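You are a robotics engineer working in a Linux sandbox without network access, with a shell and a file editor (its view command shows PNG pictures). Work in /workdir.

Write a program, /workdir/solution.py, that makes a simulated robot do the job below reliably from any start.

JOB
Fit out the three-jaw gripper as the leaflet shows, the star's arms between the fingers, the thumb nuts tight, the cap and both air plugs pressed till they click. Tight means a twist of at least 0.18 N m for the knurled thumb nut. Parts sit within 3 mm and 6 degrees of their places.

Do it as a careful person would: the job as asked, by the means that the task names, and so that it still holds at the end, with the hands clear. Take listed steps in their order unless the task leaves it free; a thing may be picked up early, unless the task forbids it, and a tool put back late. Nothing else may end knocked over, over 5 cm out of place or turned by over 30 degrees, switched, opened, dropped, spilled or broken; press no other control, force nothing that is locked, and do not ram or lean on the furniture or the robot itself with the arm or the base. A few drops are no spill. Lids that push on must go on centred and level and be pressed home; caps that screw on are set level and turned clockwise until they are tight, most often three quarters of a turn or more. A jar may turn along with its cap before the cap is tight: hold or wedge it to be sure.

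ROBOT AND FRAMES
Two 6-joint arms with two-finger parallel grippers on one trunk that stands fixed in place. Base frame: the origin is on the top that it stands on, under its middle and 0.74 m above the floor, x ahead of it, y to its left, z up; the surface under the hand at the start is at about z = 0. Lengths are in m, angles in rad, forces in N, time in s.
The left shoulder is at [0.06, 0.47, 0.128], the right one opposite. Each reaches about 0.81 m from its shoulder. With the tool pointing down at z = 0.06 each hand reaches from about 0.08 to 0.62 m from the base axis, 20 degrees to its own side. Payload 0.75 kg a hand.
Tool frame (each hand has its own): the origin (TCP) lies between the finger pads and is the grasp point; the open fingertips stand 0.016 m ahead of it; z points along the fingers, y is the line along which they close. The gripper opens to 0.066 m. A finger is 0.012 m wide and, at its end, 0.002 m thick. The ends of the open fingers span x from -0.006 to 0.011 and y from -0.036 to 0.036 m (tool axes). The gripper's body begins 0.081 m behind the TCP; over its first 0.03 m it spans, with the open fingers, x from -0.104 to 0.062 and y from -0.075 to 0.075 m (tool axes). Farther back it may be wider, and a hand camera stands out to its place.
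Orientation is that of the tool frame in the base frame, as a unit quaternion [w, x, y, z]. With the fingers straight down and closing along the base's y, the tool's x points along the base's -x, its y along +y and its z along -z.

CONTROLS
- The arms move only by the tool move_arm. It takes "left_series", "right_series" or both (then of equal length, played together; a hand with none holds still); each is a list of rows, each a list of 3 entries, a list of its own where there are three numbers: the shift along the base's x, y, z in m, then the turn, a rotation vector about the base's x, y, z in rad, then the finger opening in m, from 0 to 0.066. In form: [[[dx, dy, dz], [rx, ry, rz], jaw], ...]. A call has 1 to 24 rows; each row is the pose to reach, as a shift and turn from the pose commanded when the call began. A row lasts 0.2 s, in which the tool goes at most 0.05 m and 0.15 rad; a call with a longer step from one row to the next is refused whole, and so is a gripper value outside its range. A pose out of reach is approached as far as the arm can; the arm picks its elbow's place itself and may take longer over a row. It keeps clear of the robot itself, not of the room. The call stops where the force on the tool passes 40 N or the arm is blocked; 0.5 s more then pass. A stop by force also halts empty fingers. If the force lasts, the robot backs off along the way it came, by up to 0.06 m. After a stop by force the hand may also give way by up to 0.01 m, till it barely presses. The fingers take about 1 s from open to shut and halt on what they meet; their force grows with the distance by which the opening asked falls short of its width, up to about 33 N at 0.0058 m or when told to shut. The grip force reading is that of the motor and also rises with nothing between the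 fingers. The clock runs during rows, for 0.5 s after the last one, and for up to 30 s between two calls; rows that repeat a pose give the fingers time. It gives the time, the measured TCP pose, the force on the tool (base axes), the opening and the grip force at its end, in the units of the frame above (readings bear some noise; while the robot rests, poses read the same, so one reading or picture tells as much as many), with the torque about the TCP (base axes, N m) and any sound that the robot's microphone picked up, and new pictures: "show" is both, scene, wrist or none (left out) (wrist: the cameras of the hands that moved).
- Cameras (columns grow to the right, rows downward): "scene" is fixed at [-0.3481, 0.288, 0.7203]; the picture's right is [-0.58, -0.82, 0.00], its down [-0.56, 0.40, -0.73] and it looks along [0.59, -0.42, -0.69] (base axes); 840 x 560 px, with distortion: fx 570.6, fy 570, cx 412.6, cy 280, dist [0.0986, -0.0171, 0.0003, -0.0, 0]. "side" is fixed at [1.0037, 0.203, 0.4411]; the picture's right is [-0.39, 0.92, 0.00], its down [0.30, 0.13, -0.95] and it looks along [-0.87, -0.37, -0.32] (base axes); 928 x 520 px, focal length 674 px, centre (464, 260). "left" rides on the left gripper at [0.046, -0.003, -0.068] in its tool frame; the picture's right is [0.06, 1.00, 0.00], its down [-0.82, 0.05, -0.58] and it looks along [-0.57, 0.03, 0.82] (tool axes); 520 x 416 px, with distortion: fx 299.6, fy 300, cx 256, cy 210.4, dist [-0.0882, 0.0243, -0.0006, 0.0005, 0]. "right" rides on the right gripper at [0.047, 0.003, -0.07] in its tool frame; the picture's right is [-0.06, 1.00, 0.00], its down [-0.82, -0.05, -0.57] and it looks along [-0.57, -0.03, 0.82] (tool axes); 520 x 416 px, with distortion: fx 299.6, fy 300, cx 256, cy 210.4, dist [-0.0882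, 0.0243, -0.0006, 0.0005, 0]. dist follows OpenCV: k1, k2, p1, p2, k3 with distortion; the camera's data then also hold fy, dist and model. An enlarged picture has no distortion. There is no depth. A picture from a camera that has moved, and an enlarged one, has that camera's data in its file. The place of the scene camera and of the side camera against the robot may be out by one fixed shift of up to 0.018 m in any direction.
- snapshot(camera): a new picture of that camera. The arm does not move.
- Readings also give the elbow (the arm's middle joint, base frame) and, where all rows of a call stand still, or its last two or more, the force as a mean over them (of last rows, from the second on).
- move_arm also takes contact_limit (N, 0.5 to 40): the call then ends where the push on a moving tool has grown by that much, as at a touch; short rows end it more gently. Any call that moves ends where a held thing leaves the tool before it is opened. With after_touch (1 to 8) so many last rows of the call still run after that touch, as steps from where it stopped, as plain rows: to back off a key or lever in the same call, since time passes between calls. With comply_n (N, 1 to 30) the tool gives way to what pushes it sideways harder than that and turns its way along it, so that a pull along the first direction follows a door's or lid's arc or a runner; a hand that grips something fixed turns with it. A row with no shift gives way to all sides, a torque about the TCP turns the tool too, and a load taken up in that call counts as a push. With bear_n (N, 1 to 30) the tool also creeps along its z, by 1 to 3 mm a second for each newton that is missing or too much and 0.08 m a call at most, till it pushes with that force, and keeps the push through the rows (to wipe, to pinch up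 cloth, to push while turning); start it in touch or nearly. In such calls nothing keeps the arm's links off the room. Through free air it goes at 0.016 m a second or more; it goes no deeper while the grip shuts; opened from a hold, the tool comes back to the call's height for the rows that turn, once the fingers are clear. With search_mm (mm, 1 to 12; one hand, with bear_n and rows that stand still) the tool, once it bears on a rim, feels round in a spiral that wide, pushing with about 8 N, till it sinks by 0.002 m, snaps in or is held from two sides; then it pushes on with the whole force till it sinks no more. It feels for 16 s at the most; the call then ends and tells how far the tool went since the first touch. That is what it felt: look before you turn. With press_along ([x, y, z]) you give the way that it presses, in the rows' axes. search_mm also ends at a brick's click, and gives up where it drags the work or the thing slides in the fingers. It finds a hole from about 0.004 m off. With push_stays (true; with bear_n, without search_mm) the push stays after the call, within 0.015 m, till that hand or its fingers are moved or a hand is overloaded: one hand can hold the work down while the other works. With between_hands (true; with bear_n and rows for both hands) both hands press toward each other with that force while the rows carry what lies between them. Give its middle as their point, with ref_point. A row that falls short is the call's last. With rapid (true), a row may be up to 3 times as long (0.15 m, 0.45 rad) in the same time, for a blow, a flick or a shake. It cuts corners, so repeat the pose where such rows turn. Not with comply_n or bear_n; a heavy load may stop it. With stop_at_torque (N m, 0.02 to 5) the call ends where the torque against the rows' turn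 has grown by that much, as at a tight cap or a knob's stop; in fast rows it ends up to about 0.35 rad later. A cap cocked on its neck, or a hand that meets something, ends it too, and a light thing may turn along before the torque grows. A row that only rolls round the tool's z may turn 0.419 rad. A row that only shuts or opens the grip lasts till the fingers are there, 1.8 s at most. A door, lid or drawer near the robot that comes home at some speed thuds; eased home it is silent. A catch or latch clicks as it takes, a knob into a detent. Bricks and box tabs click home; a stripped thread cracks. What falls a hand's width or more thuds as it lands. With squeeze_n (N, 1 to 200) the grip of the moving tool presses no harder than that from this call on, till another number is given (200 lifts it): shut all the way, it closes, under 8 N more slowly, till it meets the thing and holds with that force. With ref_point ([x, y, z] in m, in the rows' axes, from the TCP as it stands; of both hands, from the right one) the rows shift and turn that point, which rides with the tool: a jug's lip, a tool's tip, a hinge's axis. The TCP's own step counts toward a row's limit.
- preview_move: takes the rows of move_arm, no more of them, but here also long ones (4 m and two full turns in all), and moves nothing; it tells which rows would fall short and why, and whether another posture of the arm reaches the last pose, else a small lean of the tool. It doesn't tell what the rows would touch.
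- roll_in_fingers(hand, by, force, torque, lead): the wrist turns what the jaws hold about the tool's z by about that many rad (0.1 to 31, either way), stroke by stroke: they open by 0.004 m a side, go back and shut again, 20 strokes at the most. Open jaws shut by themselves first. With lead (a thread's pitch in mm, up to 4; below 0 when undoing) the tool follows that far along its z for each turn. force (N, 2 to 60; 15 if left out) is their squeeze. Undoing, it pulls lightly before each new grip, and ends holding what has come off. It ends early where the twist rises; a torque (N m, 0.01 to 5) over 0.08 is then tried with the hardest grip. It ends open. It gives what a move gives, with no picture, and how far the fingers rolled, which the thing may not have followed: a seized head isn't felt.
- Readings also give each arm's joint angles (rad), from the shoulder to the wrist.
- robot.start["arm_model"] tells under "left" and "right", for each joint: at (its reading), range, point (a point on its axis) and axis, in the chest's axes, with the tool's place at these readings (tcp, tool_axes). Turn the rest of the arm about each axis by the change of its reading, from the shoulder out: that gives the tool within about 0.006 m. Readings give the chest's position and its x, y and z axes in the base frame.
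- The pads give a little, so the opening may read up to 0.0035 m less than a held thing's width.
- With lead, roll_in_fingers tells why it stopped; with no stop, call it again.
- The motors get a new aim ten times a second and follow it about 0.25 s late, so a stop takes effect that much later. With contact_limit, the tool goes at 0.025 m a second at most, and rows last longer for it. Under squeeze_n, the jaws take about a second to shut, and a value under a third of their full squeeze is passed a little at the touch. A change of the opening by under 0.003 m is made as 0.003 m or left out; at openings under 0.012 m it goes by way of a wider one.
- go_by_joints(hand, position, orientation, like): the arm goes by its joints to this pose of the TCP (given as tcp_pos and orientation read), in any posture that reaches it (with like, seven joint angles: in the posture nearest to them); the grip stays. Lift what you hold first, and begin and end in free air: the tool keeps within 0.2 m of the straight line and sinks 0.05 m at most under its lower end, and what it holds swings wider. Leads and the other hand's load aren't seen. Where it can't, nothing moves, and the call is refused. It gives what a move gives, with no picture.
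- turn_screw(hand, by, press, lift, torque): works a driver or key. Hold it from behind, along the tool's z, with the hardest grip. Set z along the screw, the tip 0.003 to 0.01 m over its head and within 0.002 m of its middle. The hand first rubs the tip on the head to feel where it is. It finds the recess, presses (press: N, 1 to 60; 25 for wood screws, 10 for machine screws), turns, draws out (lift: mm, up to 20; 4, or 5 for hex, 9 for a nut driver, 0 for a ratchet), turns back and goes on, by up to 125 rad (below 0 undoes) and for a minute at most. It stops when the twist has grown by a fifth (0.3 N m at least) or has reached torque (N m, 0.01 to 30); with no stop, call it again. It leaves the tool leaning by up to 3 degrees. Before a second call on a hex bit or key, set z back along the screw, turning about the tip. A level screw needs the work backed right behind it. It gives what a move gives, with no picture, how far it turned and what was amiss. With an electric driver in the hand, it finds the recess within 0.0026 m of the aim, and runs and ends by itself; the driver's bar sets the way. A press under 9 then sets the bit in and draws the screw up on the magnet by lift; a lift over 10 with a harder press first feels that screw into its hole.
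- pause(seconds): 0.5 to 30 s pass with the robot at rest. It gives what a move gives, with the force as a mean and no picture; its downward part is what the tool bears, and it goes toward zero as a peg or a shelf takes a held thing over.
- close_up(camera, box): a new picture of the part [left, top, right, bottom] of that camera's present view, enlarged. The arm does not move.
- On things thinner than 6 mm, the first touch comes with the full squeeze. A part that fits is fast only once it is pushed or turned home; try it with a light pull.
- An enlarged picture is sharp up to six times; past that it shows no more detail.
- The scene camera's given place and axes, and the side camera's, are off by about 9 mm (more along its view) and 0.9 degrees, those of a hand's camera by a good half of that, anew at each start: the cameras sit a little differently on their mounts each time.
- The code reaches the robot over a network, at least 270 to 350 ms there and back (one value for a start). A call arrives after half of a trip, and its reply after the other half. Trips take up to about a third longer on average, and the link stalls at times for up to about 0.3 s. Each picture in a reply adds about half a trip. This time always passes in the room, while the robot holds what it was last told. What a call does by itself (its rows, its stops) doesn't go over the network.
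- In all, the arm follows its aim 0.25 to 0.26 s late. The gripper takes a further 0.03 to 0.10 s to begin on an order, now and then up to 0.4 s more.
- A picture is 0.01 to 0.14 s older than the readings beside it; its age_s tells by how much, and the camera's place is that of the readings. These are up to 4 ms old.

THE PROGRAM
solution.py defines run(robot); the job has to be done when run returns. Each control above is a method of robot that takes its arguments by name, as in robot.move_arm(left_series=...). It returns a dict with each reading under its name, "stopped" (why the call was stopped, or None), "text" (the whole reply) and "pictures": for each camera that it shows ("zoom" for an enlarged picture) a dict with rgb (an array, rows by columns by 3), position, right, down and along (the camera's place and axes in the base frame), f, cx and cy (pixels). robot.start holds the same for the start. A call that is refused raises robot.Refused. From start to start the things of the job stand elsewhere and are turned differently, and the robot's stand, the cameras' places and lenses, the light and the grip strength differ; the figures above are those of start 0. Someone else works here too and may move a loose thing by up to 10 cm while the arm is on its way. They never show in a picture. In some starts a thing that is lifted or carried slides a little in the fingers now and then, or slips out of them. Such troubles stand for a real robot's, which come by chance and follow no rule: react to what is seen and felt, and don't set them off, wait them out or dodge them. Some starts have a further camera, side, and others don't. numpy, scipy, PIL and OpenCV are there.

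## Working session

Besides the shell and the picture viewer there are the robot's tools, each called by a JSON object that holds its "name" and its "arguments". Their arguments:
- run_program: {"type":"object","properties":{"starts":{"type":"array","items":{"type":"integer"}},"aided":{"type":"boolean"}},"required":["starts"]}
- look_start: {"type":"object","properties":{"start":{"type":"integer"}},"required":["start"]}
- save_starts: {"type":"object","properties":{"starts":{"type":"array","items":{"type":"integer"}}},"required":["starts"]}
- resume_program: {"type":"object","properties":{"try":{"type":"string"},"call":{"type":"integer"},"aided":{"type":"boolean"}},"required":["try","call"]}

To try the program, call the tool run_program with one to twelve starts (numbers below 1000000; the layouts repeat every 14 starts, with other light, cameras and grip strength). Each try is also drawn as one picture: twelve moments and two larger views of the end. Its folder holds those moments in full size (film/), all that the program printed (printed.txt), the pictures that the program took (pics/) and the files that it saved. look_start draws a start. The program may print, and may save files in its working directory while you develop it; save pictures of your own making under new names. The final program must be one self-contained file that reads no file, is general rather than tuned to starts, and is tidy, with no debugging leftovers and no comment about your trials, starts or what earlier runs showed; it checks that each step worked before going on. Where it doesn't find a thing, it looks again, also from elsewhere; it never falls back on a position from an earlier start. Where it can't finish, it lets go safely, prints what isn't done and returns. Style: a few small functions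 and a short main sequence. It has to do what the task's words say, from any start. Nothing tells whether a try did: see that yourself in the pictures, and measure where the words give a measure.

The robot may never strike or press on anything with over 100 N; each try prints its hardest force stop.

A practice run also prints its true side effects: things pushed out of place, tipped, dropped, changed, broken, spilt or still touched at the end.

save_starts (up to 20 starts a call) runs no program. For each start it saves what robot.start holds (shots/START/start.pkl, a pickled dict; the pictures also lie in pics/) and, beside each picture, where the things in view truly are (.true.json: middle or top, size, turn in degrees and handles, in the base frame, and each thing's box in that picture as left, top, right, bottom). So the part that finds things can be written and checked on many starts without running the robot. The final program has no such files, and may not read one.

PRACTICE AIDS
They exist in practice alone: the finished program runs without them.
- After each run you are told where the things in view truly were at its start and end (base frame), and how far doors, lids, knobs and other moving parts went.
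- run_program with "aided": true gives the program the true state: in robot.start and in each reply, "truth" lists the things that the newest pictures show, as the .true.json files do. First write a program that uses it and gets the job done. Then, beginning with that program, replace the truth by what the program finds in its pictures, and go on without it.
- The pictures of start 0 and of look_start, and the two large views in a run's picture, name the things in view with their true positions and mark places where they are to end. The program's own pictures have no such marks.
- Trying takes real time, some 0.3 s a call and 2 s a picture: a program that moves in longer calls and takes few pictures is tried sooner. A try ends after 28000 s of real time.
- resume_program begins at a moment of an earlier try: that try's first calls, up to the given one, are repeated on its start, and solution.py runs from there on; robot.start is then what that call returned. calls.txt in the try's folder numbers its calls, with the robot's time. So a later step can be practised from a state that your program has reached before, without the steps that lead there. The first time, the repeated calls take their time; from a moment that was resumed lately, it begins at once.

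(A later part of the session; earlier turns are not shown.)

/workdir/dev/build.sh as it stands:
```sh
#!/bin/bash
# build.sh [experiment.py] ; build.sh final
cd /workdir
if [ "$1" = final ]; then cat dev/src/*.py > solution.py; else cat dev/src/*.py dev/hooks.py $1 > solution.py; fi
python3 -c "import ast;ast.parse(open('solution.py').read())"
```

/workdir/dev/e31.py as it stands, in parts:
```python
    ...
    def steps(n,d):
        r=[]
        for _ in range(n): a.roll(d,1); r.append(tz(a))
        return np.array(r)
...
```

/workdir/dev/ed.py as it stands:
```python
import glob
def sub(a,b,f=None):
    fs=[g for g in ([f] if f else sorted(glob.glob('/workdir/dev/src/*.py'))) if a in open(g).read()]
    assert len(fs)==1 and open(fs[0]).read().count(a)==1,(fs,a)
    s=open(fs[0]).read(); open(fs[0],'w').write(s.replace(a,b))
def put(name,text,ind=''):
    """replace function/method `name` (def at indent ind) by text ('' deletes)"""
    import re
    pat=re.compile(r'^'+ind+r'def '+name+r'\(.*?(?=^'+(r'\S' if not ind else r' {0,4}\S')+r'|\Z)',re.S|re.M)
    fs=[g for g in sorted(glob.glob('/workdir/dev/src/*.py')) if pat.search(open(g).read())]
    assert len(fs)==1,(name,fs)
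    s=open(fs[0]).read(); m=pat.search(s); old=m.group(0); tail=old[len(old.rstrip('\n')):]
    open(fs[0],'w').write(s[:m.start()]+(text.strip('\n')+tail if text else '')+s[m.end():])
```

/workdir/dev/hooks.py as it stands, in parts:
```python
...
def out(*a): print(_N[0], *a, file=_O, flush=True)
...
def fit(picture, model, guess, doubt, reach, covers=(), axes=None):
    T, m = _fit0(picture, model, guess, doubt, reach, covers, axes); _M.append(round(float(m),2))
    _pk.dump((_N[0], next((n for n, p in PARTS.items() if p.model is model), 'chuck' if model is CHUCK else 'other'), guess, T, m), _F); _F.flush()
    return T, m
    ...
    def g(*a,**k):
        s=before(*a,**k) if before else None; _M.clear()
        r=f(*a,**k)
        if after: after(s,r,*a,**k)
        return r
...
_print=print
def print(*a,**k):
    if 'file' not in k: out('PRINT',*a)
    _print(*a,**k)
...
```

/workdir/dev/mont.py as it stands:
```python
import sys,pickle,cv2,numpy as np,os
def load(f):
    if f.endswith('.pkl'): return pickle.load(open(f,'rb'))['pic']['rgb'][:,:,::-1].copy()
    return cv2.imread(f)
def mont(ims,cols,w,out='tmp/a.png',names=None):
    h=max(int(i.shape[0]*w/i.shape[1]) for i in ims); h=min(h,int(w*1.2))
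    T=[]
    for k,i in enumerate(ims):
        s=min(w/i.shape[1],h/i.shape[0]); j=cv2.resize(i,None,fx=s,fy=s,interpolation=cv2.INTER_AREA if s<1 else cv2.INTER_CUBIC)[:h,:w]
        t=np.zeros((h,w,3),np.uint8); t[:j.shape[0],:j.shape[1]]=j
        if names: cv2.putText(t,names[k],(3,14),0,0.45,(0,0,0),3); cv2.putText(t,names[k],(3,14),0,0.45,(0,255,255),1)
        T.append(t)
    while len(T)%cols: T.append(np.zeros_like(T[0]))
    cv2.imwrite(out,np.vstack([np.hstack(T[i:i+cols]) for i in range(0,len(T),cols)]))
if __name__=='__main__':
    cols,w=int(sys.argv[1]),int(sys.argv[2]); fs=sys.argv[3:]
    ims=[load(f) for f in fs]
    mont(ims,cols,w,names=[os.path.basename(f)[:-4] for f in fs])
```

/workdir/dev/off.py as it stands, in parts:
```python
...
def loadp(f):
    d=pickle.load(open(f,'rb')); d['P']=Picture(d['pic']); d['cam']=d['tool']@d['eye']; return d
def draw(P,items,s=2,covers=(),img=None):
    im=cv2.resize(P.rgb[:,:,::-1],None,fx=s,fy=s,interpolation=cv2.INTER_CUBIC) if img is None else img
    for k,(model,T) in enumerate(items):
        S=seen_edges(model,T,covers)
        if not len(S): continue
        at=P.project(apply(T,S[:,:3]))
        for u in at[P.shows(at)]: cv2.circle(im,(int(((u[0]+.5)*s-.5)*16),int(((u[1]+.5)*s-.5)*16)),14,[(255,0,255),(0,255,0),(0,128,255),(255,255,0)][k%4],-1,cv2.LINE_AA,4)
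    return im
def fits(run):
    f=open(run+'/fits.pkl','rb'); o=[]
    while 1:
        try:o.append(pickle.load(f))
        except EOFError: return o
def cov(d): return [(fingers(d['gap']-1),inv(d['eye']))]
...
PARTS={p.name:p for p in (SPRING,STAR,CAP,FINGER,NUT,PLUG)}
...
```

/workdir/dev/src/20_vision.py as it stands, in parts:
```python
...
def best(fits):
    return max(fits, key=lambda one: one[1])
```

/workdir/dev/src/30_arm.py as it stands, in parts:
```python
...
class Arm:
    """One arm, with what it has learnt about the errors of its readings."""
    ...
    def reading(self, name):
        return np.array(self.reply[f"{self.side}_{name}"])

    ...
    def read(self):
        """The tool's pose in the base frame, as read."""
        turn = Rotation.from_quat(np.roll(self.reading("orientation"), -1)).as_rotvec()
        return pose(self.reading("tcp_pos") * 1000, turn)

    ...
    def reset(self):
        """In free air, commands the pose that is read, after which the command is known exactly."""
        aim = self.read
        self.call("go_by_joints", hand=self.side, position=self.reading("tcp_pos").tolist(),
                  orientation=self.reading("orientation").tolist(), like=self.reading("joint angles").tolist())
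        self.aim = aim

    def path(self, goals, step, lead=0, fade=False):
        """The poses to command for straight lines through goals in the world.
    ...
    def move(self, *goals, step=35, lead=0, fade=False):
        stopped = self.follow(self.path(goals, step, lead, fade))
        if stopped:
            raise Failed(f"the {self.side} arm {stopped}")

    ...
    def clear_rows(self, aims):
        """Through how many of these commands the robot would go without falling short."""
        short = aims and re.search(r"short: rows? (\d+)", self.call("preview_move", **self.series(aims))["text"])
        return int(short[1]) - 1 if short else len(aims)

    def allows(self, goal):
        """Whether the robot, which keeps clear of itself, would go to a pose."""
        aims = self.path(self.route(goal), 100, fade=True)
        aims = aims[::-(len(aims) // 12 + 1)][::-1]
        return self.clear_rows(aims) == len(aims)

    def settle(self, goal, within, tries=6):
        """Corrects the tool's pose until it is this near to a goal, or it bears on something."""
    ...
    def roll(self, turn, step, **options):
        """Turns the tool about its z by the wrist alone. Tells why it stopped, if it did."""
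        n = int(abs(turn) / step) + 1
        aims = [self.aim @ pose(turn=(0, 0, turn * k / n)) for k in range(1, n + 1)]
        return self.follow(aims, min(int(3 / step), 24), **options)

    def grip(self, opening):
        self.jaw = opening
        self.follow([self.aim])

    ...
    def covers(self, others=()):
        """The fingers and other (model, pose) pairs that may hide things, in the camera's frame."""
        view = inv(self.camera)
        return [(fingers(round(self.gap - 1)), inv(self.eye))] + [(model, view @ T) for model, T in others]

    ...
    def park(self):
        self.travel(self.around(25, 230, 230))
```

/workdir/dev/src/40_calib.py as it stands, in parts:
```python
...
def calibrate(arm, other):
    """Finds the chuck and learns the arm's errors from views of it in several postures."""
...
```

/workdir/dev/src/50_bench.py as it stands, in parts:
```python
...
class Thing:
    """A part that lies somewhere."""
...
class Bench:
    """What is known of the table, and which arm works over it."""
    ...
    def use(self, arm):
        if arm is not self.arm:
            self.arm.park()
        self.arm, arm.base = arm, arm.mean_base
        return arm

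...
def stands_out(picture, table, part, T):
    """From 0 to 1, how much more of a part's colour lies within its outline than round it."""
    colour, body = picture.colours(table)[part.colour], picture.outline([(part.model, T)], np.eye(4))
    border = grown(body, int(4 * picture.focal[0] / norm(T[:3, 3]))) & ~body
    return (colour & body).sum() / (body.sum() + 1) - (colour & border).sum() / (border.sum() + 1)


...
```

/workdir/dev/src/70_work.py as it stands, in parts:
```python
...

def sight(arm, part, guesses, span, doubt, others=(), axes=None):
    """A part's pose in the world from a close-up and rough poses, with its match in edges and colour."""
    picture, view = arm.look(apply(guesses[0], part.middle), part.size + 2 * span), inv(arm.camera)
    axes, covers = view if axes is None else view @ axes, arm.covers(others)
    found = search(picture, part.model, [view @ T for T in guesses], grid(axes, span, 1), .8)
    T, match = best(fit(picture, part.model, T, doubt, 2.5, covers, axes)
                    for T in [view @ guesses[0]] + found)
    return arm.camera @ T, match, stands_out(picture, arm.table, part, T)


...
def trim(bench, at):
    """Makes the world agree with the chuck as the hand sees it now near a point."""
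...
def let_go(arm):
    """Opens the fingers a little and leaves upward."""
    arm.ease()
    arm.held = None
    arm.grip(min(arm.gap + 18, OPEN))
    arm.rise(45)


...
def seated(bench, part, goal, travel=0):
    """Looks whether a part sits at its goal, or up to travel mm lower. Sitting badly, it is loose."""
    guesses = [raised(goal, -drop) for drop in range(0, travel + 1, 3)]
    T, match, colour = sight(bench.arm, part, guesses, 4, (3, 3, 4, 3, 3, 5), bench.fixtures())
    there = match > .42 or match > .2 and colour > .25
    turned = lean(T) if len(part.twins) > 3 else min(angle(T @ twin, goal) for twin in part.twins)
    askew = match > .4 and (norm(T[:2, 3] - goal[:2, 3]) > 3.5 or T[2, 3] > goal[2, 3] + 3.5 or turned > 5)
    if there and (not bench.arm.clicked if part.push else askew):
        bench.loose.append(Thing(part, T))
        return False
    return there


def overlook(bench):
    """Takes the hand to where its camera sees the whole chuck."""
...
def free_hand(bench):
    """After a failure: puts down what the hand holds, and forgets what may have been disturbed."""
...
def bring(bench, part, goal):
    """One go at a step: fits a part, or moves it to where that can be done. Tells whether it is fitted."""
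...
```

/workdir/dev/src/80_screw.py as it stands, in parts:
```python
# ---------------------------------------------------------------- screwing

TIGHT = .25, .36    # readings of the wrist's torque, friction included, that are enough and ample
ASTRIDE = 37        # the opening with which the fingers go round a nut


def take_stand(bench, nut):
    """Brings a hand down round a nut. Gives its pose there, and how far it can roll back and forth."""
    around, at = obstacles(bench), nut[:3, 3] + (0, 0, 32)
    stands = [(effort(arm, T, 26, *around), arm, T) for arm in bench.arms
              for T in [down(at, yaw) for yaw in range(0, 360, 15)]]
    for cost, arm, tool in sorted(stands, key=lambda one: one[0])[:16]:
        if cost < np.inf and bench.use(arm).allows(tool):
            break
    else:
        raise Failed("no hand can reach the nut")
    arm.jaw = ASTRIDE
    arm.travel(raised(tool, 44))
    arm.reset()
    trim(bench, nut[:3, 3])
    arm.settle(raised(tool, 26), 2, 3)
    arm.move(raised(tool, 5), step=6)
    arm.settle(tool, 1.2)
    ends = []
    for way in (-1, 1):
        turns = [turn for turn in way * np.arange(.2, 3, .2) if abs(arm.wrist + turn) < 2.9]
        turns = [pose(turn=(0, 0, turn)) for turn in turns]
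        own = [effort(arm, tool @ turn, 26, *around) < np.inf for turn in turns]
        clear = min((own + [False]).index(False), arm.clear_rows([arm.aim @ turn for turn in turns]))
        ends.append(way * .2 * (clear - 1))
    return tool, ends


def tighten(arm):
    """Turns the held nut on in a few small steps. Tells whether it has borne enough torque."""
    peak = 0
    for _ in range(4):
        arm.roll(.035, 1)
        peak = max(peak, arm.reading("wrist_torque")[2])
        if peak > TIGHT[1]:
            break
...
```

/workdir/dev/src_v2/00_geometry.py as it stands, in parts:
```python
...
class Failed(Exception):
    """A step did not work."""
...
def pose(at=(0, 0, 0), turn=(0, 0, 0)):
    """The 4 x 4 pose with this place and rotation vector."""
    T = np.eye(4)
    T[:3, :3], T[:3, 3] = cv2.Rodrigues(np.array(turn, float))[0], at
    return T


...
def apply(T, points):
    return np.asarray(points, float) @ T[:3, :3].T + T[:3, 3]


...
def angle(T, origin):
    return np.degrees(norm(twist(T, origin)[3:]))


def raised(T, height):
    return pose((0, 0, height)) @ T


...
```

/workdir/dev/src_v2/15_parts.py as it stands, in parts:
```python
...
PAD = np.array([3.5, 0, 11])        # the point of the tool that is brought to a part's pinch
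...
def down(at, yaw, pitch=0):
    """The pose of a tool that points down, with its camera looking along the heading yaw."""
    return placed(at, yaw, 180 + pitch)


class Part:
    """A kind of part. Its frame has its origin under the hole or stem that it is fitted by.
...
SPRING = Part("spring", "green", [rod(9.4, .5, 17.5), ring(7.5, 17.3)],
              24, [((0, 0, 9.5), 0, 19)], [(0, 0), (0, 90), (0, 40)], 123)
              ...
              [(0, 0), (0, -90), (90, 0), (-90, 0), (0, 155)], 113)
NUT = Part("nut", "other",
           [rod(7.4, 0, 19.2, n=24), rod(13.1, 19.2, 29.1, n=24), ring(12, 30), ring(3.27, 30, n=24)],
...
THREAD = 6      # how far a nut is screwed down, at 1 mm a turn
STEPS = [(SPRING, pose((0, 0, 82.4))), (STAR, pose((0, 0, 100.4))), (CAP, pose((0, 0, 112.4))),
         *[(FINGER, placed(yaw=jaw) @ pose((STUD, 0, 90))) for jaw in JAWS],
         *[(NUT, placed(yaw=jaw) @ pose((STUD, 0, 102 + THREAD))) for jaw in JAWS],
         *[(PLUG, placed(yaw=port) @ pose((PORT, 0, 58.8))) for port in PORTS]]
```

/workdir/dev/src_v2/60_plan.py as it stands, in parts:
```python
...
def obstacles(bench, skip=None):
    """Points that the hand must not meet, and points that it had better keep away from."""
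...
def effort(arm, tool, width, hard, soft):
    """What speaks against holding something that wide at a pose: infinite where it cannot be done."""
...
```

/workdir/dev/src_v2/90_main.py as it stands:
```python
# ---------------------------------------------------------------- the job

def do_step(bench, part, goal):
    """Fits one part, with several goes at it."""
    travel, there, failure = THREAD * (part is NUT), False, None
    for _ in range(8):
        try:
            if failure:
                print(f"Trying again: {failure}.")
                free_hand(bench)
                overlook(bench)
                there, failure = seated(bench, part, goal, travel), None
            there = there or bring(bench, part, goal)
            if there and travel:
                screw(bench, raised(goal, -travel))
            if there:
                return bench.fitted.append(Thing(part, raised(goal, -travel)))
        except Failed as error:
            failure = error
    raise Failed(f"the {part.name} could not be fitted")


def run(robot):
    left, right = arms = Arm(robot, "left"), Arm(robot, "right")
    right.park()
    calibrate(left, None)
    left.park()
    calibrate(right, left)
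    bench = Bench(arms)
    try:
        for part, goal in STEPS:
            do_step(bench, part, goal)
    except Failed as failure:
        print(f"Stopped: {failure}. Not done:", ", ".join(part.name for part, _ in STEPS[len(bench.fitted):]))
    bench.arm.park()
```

```bash
cd /workdir; grep -H "left the tool" runs/0{1,2}*/out.txt | cut -c1-170; grep -B3 -A2 "left the tool" runs/020_start33/out.txt | cut -c1-150; python3 - <<'E'
import glob,re,numpy as np
for f in sorted(glob.glob('/workdir/runs/01[4-7]_start*/out.txt')+glob.glob('/workdir/runs/020_start*/out.txt')):
    o=[];k=0;p=''
    for l in open(f):
        if ' STEP ' in l: p=l.split()[2]
        if ' PLAN ' in l: k=0
        if ' inspect ' in l:
            v=[np.array(x.split(),float) for x in re.findall(r'\[([^]]*)\]',l)]
            if len(v)<3: continue
            if np.linalg.norm(v[1])>(3.5 if k==0 else 1.2) or np.linalg.norm(v[2])>(7 if k==0 else 2.5): o.append(f'{p}#{k}@{l.split()[0]} {np.linalg.norm(v[1]):.1f}mm {np.linalg.norm(v[2]):.0f}d')
            k+=1
    if o: print(f[14:25],o)
E
```

```text
runs/010_start5/out.txt:63    . r move  t215 [ -83.8 -270.6   44.4] tilt [-0.3 -1.9] F [-0.9 -0.5 -0.4] gap 0.0 g26 stopped in row 6 (right hand): the held thing left the
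runs/016_start41/out.txt:306    . l 7 t559 [-12.3 162.8  86. ] [-0.1  0.6] F [ 0.2 -1.9  1.2] tz-0.01 w4 gap 0.0 stopped in row 7 (left hand): the held thing left the too
runs/016_start41/out.txt:306 PRINT Trying again: the left arm stopped in row 7 (left hand): the held thing left the tool; the commanded pose is now the measured one.
runs/020_start33/out.txt:72    . r 7 t184 [  99.  -216.6   52. ] [-8.9  4.4] F [0.  0.6 0.3] tz0.02 w-110 gap 0.0 stopped in row 7 (right hand): the held thing left the t
runs/020_start33/out.txt:72 PRINT Trying again: the right arm stopped in row 7 (right hand): the held thing left the tool; the commanded pose is now the measured one.
69    . r 4 t179 [ 100.9 -217.6   24.2] [-8.8  4.8] F [0.5 0.7 3.8] tz0.05 w-112 gap 38.0  
70    . r 1 t180 [ 100.  -216.3   20.3] [-8.8  4.8] F [1.8 1.  3.5] tz0.09 w-112 gap 38.0  
71    . r 1 t182 [  99.3 -216.    18.8] [-8.8  4.8] F [2.3 1.1 7.9] tz0.10 w-112 gap 21.5  
72    . r 7 t184 [  99.  -216.6   52. ] [-8.9  4.4] F [0.  0.6 0.3] tz0.02 w-110 gap 0.0 stopped in row 7 (right hand): the held thing left the tool; 
72 PRINT Trying again: the right arm stopped in row 7 (right hand): the held thing left the tool; the commanded pose is now the measured one.
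73    . r 1 t186 [  99.  -216.6   52. ] [-8.9  4.4] F [-0.8 -0.2  1.1] tz-0.03 w-110 gap 18.2  
74    . r 8 t188 [ 101.  -214.3   98.1] [-8.8  4.7] F [ 0.6  1.1 -5.3] tz-0.03 w-109 gap 18.2  
015_start34 ['spring#1@113 5.7mm 23d', 'spring#4@167 5.9mm 24d']
015_start40 ['spring#1@71 1.9mm 6d']
016_start28 ['nut#4@577 1.4mm 3d']
016_start32 ['spring#1@73 0.8mm 9d', 'star#2@139 2.7mm 9d']
016_start33 ['finger#1@287 1.3mm 5d']
016_start34 ['nut#2@645 2.6mm 5d', 'nut#2@796 2.3mm 4d']
016_start41 ['nut#1@321 3.1mm 0d', 'nut#2@334 1.3mm 3d']
017_start29 ['star#1@162 1.2mm 3d', 'cap#0@205 3.6mm 1d']
017_start31 ['star#1@125 1.0mm 4d']
017_start33 ['finger#1@226 1.0mm 4d']
017_start35 ['spring#0@98 3.8mm 7d', 'spring#1@102 4.5mm 24d', 'spring#2@120 3.7mm 12d', 'spring#3@125 2.6mm 9d', 'spring#1@151 0.8mm 9d', 'nut#1@520 1.8mm 0d']
017_start36 ['spring#1@83 1.1mm 11d']
017_start37 ['spring#0@80 2.5mm 7d']
017_start39 ['spring#1@75 0.5mm 3d']
017_start40 ['spring#0@71 4.4mm 5d', 'spring#1@75 4.9mm 26d', 'spring#2@91 1.8mm 1d']
017_start41 ['star#1@123 4.0mm 2d', 'star#3@166 3.2mm 3d', 'finger#1@339 1.2mm 3d']
020_start35 ['finger#1@83 0.8mm 3d']
```

```bash
cd /workdir/dev; cat > t33.py <<'E'
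from off import *
ims=[]
for R,ns in (('017_start40',(71,75,91)),('017_start35',(98,102,120)),('017_start36',(79,83,0))):
    F=fits('/workdir/runs/'+R)
    for n in ns:
        if not os.path.exists(f'/workdir/runs/{R}/p{n:04d}.pkl'): ims.append(ims[0]*0); continue
        d=loadp(f'/workdir/runs/{R}/p{n:04d}.pkl'); fs=[f for f in F if f[0]==n]
        b=max(fs,key=lambda f:f[4]); print(n,[round(f[4],2) for f in fs],[round(angle(f[3],fs[0][2])) for f in fs])
        ims.append(draw(d['P'],[(SPRING.model,b[3]),(SPRING.model,fs[0][3])],1,cov(d)))
cv2.imwrite('/workdir/tmp/a.png',np.vstack([np.hstack(ims[i:i+3]) for i in (0,3,6)]))
E
python3 t33.py
```

```text
71 [np.float64(0.44), np.float64(0.3), np.float64(0.48), np.float64(0.26), np.float64(0.5)] [3, 14, 4, 24, 5]
75 [np.float64(0.45), np.float64(0.45), np.float64(0.32), np.float64(0.54), np.float64(0.28)] [2, 2, 9, 26, 30]
91 [np.float64(0.35), np.float64(0.44), np.float64(0.45), np.float64(0.39), np.float64(0.33)] [1, 12, 1, 11, 22]
98 [np.float64(0.44), np.float64(0.31), np.float64(0.44), np.float64(0.24), np.float64(0.46)] [3, 9, 3, 25, 7]
102 [np.float64(0.31), np.float64(0.31), np.float64(0.25), np.float64(0.32), np.float64(0.18)] [1, 1, 12, 24, 27]
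120 [np.float64(0.28), np.float64(0.33), np.float64(0.22), np.float64(0.33), np.float64(0.36)] [1, 24, 1, 13, 12]
79 [np.float64(0.29), np.float64(0.31), np.float64(0.3), np.float64(0.33), np.float64(0.33)] [3, 12, 23, 3, 6]
83 [np.float64(0.3), np.float64(0.3), np.float64(0.41), np.float64(0.33), np.float64(0.23)] [1, 1, 11, 19, 8]
```

View /workdir/tmp/a.png

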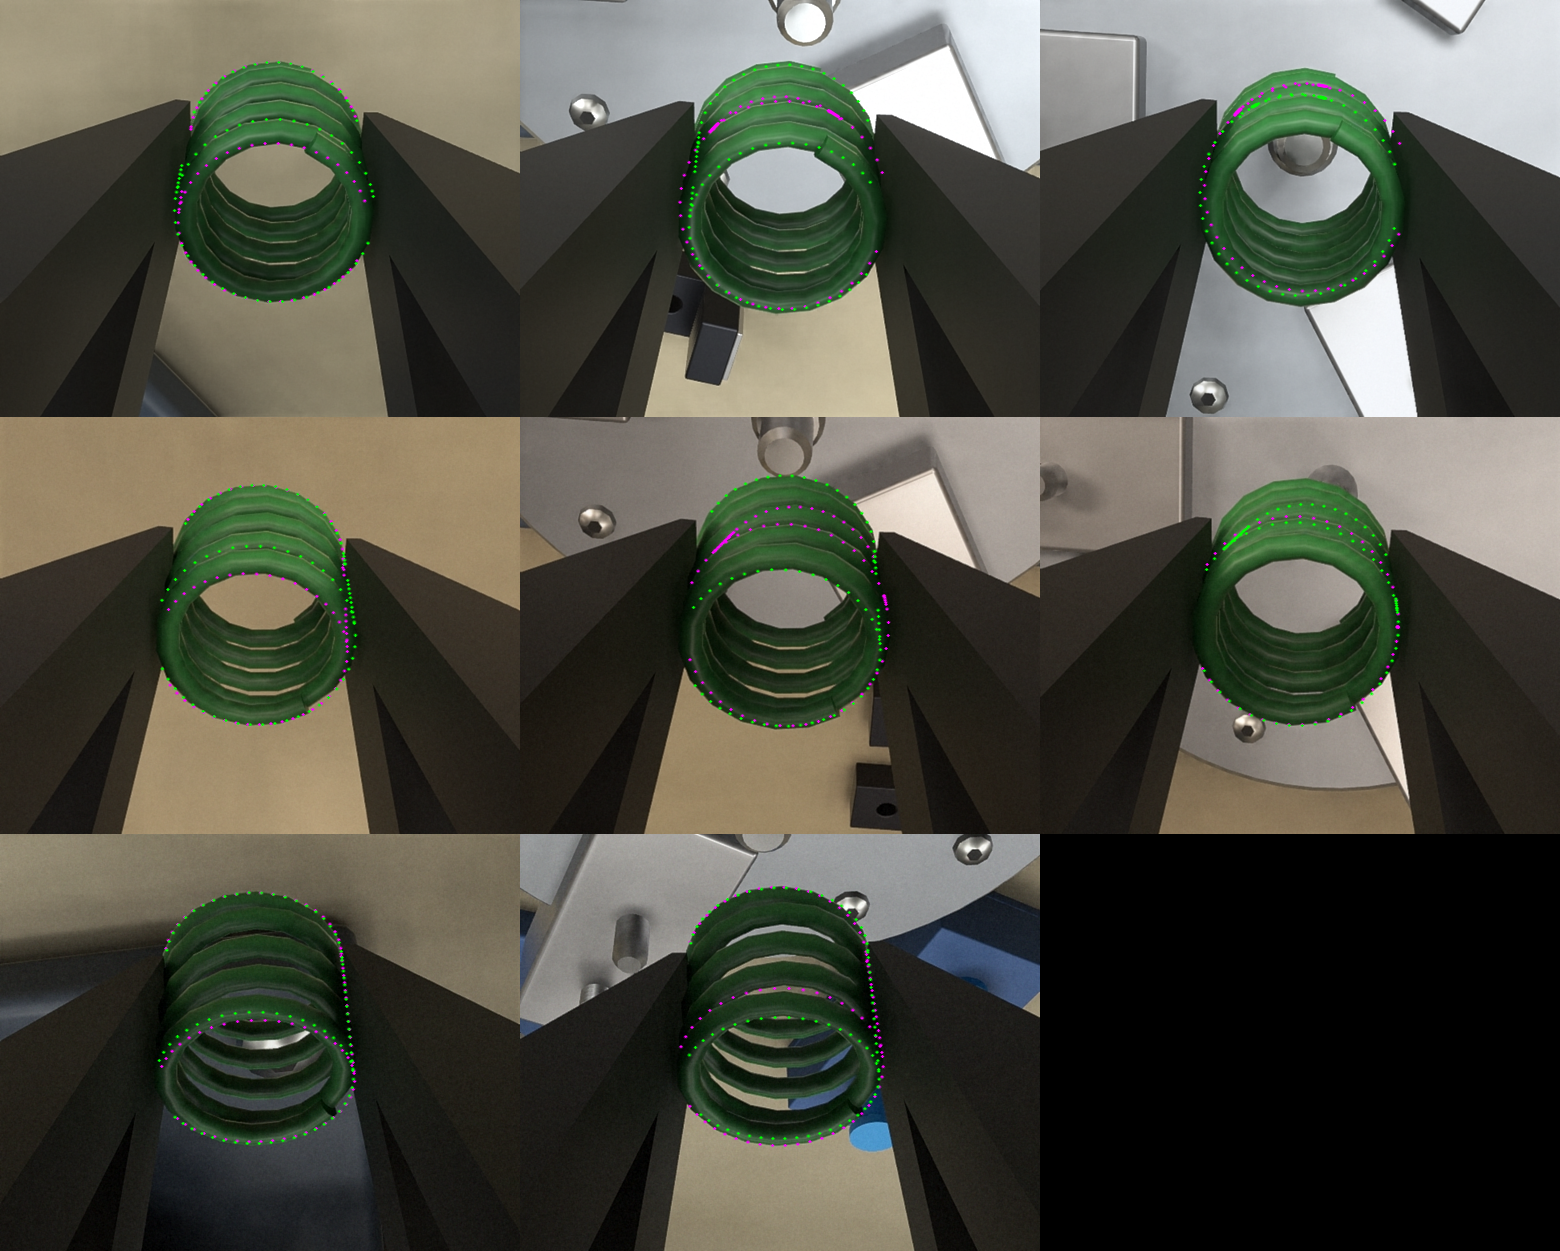

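```bash
cd /workdir/dev; cat > t34.py <<'E'
from off import *
import collections
for R in sorted(glob.glob('/workdir/runs/01[567]_start*')+glob.glob('/workdir/runs/020_start*')):
    F=collections.defaultdict(list)
    for f in fits(R): F[f[0]].append(f)
    o=[]
    for l in open(R+'/out.txt'):
        if ' inspect ' in l or ' SIGHT ' in l:
            n=int(l.split()[0]); fs=[f for f in F[n] if f[1] in PARTS]
            if not fs: continue
            a=fs[0]; b=max(fs,key=lambda f:f[4]); p=PARTS[a[1]]
            dist=norm(apply(a[3],p.points)-apply(b[3],p.points),axis=1).max()
            if dist>1.5 and b[4]>.25:
                d=loadp(f'{R}/p{n:04d}.pkl'); t=d.get('table'); so=[0,0] if t is None else [stands_out(d['P'],t,p,x[3]) for x in(a,b)]
                o.append(f"{l.split()[1][0]}{n} {p.name} {a[4]:.2f}>{b[4]:.2f} ({so[0]:.2f}>{so[1]:.2f}) {dist:.1f}mm")
    if o: print(R[14:],' | '.join(o))
E
python3 t34.py
```

```text
015_start34 i113 spring 0.38>0.43 (0.74>0.60) 6.9mm | i167 spring 0.24>0.34 (0.56>0.75) 9.1mm
015_start40 i71 spring 0.33>0.41 (0.68>0.67) 2.9mm
016_start28 S118 spring 0.39>0.71 (0.55>0.56) 1.7mm
016_start32 i73 spring 0.29>0.30 (0.63>0.62) 3.0mm | i139 star 0.46>0.56 (0.31>0.30) 4.4mm
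016_start34 S109 spring 0.30>0.51 (0.55>0.55) 6.2mm | i145 star 0.60>0.69 (0.70>0.67) 4.5mm
016_start40 S100 spring 0.38>0.60 (0.50>0.50) 2.6mm
017_start28 S117 spring 0.50>0.67 (0.50>0.53) 2.3mm | S588 nut 0.56>0.59 (0.40>0.40) 2.0mm
017_start31 S108 spring 0.32>0.58 (0.54>0.55) 2.4mm | S422 nut 0.53>0.63 (0.55>0.54) 2.1mm
017_start35 i98 spring 0.44>0.46 (0.71>0.68) 5.6mm | i102 spring 0.31>0.32 (0.67>0.53) 6.8mm | i120 spring 0.28>0.36 (0.54>0.48) 3.9mm | i125 spring 0.34>0.47 (0.51>0.48) 3.5mm | i151 spring 0.44>0.44 (0.72>0.72) 3.1mm
017_start36 i83 spring 0.30>0.41 (0.60>0.60) 5.2mm | S110 spring 0.24>0.62 (0.61>0.63) 1.8mm
017_start37 i80 spring 0.34>0.48 (0.76>0.77) 3.8mm
017_start39 S648 nut 0.51>0.53 (0.45>0.45) 1.9mm
017_start40 i71 spring 0.44>0.50 (0.73>0.73) 5.9mm | i75 spring 0.45>0.54 (0.68>0.54) 9.3mm | i91 spring 0.35>0.45 (0.51>0.57) 2.9mm
017_start41 S106 spring 0.45>0.70 (0.53>0.54) 1.5mm | i123 star 0.49>0.54 (0.23>0.21) 5.1mm | i139 star 0.50>0.53 (0.23>0.22) 4.8mm
```

```bash
cd /workdir/dev; python3 - <<'E'
from ed import *
sub('''    T, match = best(fit(picture, part.model, T, doubt, 2.5, covers, axes)
                    for T in [view @ guesses[0]] + found)
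''','''    first, *others = (fit(picture, part.model, T, doubt, 2.5, covers, axes)
                      for T in [view @ guesses[0]] + found)
    T, match = first if first[1] > .7 * best(others)[1] else best(others)
''')
sub('''def sight(arm, part, guesses, span, doubt, others=(), axes=None):''','''def sight(arm, part, guesses, span, doubt, bodies=(), axes=None):''')
sub('''view @ axes, arm.covers(others)
    found''','''view @ axes, arm.covers(bodies)
    found''')
sub('''NUT = Part("nut"''','''FINGER.grips += [(down((-33, 0, 22), yaw, pitch) @ pose(-PAD), 11.5)    # for one that lies on its side
                 for yaw in (90, 270) for pitch in (-50, -40, 40, 50)]
NUT = Part("nut"''')
open('src/80_screw.py','w').write('''# ---------------------------------------------------------------- screwing

ENOUGH, AMPLE = .23, .36    # readings of the wrist's torque, friction included, for a tight nut
ASTRIDE = 37                # the opening with which the fingers go round a nut


def take_stand(bench, nut):
    """Brings a hand down round a nut. Gives its pose there, and how far it can roll back and forth."""
    around, at = obstacles(bench), nut[:3, 3] + (0, 0, 32)
    stands = [(effort(arm, T, 26, *around), arm, T) for arm in bench.arms
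              for T in [down(at, yaw) for yaw in range(0, 360, 15)]]
    for cost, arm, tool in sorted(stands, key=lambda one: one[0])[:16]:
        if cost < np.inf and bench.use(arm).allows(tool):
            break
    else:
        raise Failed("no hand can reach the nut")
    arm.jaw = ASTRIDE
    arm.travel(raised(tool, 44))
    arm.reset()
    trim(bench, nut[:3, 3])
    arm.settle(raised(tool, 26), 2, 3)
    arm.move(raised(tool, 5), step=6)
    arm.settle(tool, 1.2)
    ends = []
    for way in (-1, 1):
        turns = [pose(turn=(0, 0, turn)) for turn in way * np.arange(.2, 3.3, .2)
                 if abs(arm.wrist + turn) < 3.05]
        free = [effort(arm, tool @ turn, 26, *around) < np.inf for turn in turns] + [False]
        clear = min(free.index(False), arm.clear_rows([arm.aim @ turn for turn in turns]))
        ends.append(way * .2 * (clear - 1))
    if ends[1] - ends[0] < .5:
        raise Failed("there is no room to turn the nut")
    return tool, ends


def tighten(arm):
    """Turns the held nut on in a few small steps. Gives the most torque that was read."""
    peak = 0
    for _ in range(4):
        arm.roll(.035, 1)
        peak = max(peak, arm.reading("wrist_torque")[2])
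        if peak > AMPLE:
            break
    return peak


def screw(bench, nut):
    """Screws down a nut that rests on its stud, stroke by stroke, until it is tight at this pose."""
    tool, (back, forth) = take_stand(bench, nut)
    arm, turned, stopped, wanted = bench.arm, 0, None, AMPLE - .05
    first, last = arm.wrist + back, arm.wrist + forth
    while turned < (THREAD + 3) * 2 * np.pi:
        arm.roll(first - arm.wrist, .4)
        arm.settle(tool @ pose(turn=(0, 0, back)), 1.2, 4)
        arm.grip(0)
        if not 20 < arm.gap < 29:
            raise Failed("the nut is not on its stud")
        if not stopped:
            stopped = arm.roll(last - arm.wrist, .15, stop_at_torque=.2)
        elif "torque" not in stopped:
            raise Failed(f"the {arm.side} arm {stopped}")
        elif tighten(arm) > wanted:
            return let_go(arm)
        else:
            stopped, wanted = None, max(wanted - .02, ENOUGH)
        turned += max(arm.wrist - first, .5)
        arm.grip(ASTRIDE)
    raise Failed("the nut does not become tight")


''')
sub('''        if not stopped:
            stopped = arm.roll(last - arm.wrist, .15, stop_at_torque=.2)
        elif "torque" not in stopped:
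            raise Failed(f"the {arm.side} arm {stopped}")
''','''        if not stopped:
            stopped = arm.roll(last - arm.wrist, .15, stop_at_torque=.2)
            if stopped and "torque" not in stopped:
                raise Failed(f"the {arm.side} arm {stopped}")
''')
open('src/90_main.py','w').write('''# ---------------------------------------------------------------- the job

def do_step(bench, part, goal):
    """Fits one part, with several goes at it."""
    travel, there, failure = THREAD * (part is NUT), False, None
    final = raised(goal, -travel)
    for _ in range(10):
        try:
            if failure:
                print(f"Trying again: {failure}.")
                free_hand(bench)
                overlook(bench)
                there, failure = seated(bench, part, goal, travel), None
            there = there or bring(bench, part, goal)
            if there and travel:
                screw(bench, final)
                if not seated(bench, part, final):
                    raise Failed("the nut is not down on its finger")
            if there:
                return bench.fitted.append(Thing(part, final))
        except Failed as error:
            failure = error
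    raise Failed(f"the {part.name} could not be fitted")


def run(robot):
    left, right = Arm(robot, "left"), Arm(robot, "right")
    bench, todo = None, list(STEPS)
    try:
        right.park()
        calibrate(left, None)
        left.park()
        calibrate(right, left)
        bench = Bench((left, right))
        while todo:
            do_step(bench, *todo[0])
            del todo[0]
    except Failed as failure:
        print(f"Stopped: {failure}. Not fitted: {', '.join(part.name for part, _ in todo)}.")
    if bench:
        with suppress(Failed):
            free_hand(bench)
            bench.arm.park()
''')
sub('''import re
''','''import re
from contextlib import suppress
''')
E
```

```text
(no output)
```

```bash
cd /workdir/dev; python3 - <<'E'
from ed import *
sub('''    there = match > .42 or match > .2 and colour > .25
''','''    there = match > .42 or match > .2 and colour > .25
    bench.loose = [thing for thing in bench.loose if norm(thing.pose[:3, 3] - goal[:3, 3]) > 18]
''')
E
cat > e32.py <<'E'

_drop=[False]; _rise0=Arm.rise
def _rise(self,h):
    if h==40 and self.held and _drop[0]:
        _drop[0]=False; _rise0(self,_HI); self.grip(self.gap+7); self.grip(0); out('PRINT DROP')
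    else: _rise0(self,h)
Arm.rise=_rise; _HI=40
def screw(b,nut): pass
_seated0=seated
def seated(b,p,g,travel=0): return _seated0(b,p,raised(g,6),6) if p is NUT and g[2,3]<105 else _seated0(b,p,g,travel)
_do0=do_step
def do_step(b,p,g):
    _drop[0]=True
    try: _do0(b,p,g)
    except Failed as e:
        out('PRINT GAVEUP',e)
        with suppress(Failed): free_hand(b)
        b.fitted.append(Thing(p,pose((0,0,10))))
def print(*a,**k):
    if 'file' in k: return _print(*a,**k)
    out('PRINT',*a)
E
./build.sh dev/e32.py; cp -r src src_v3
```

```text
(no output)
```

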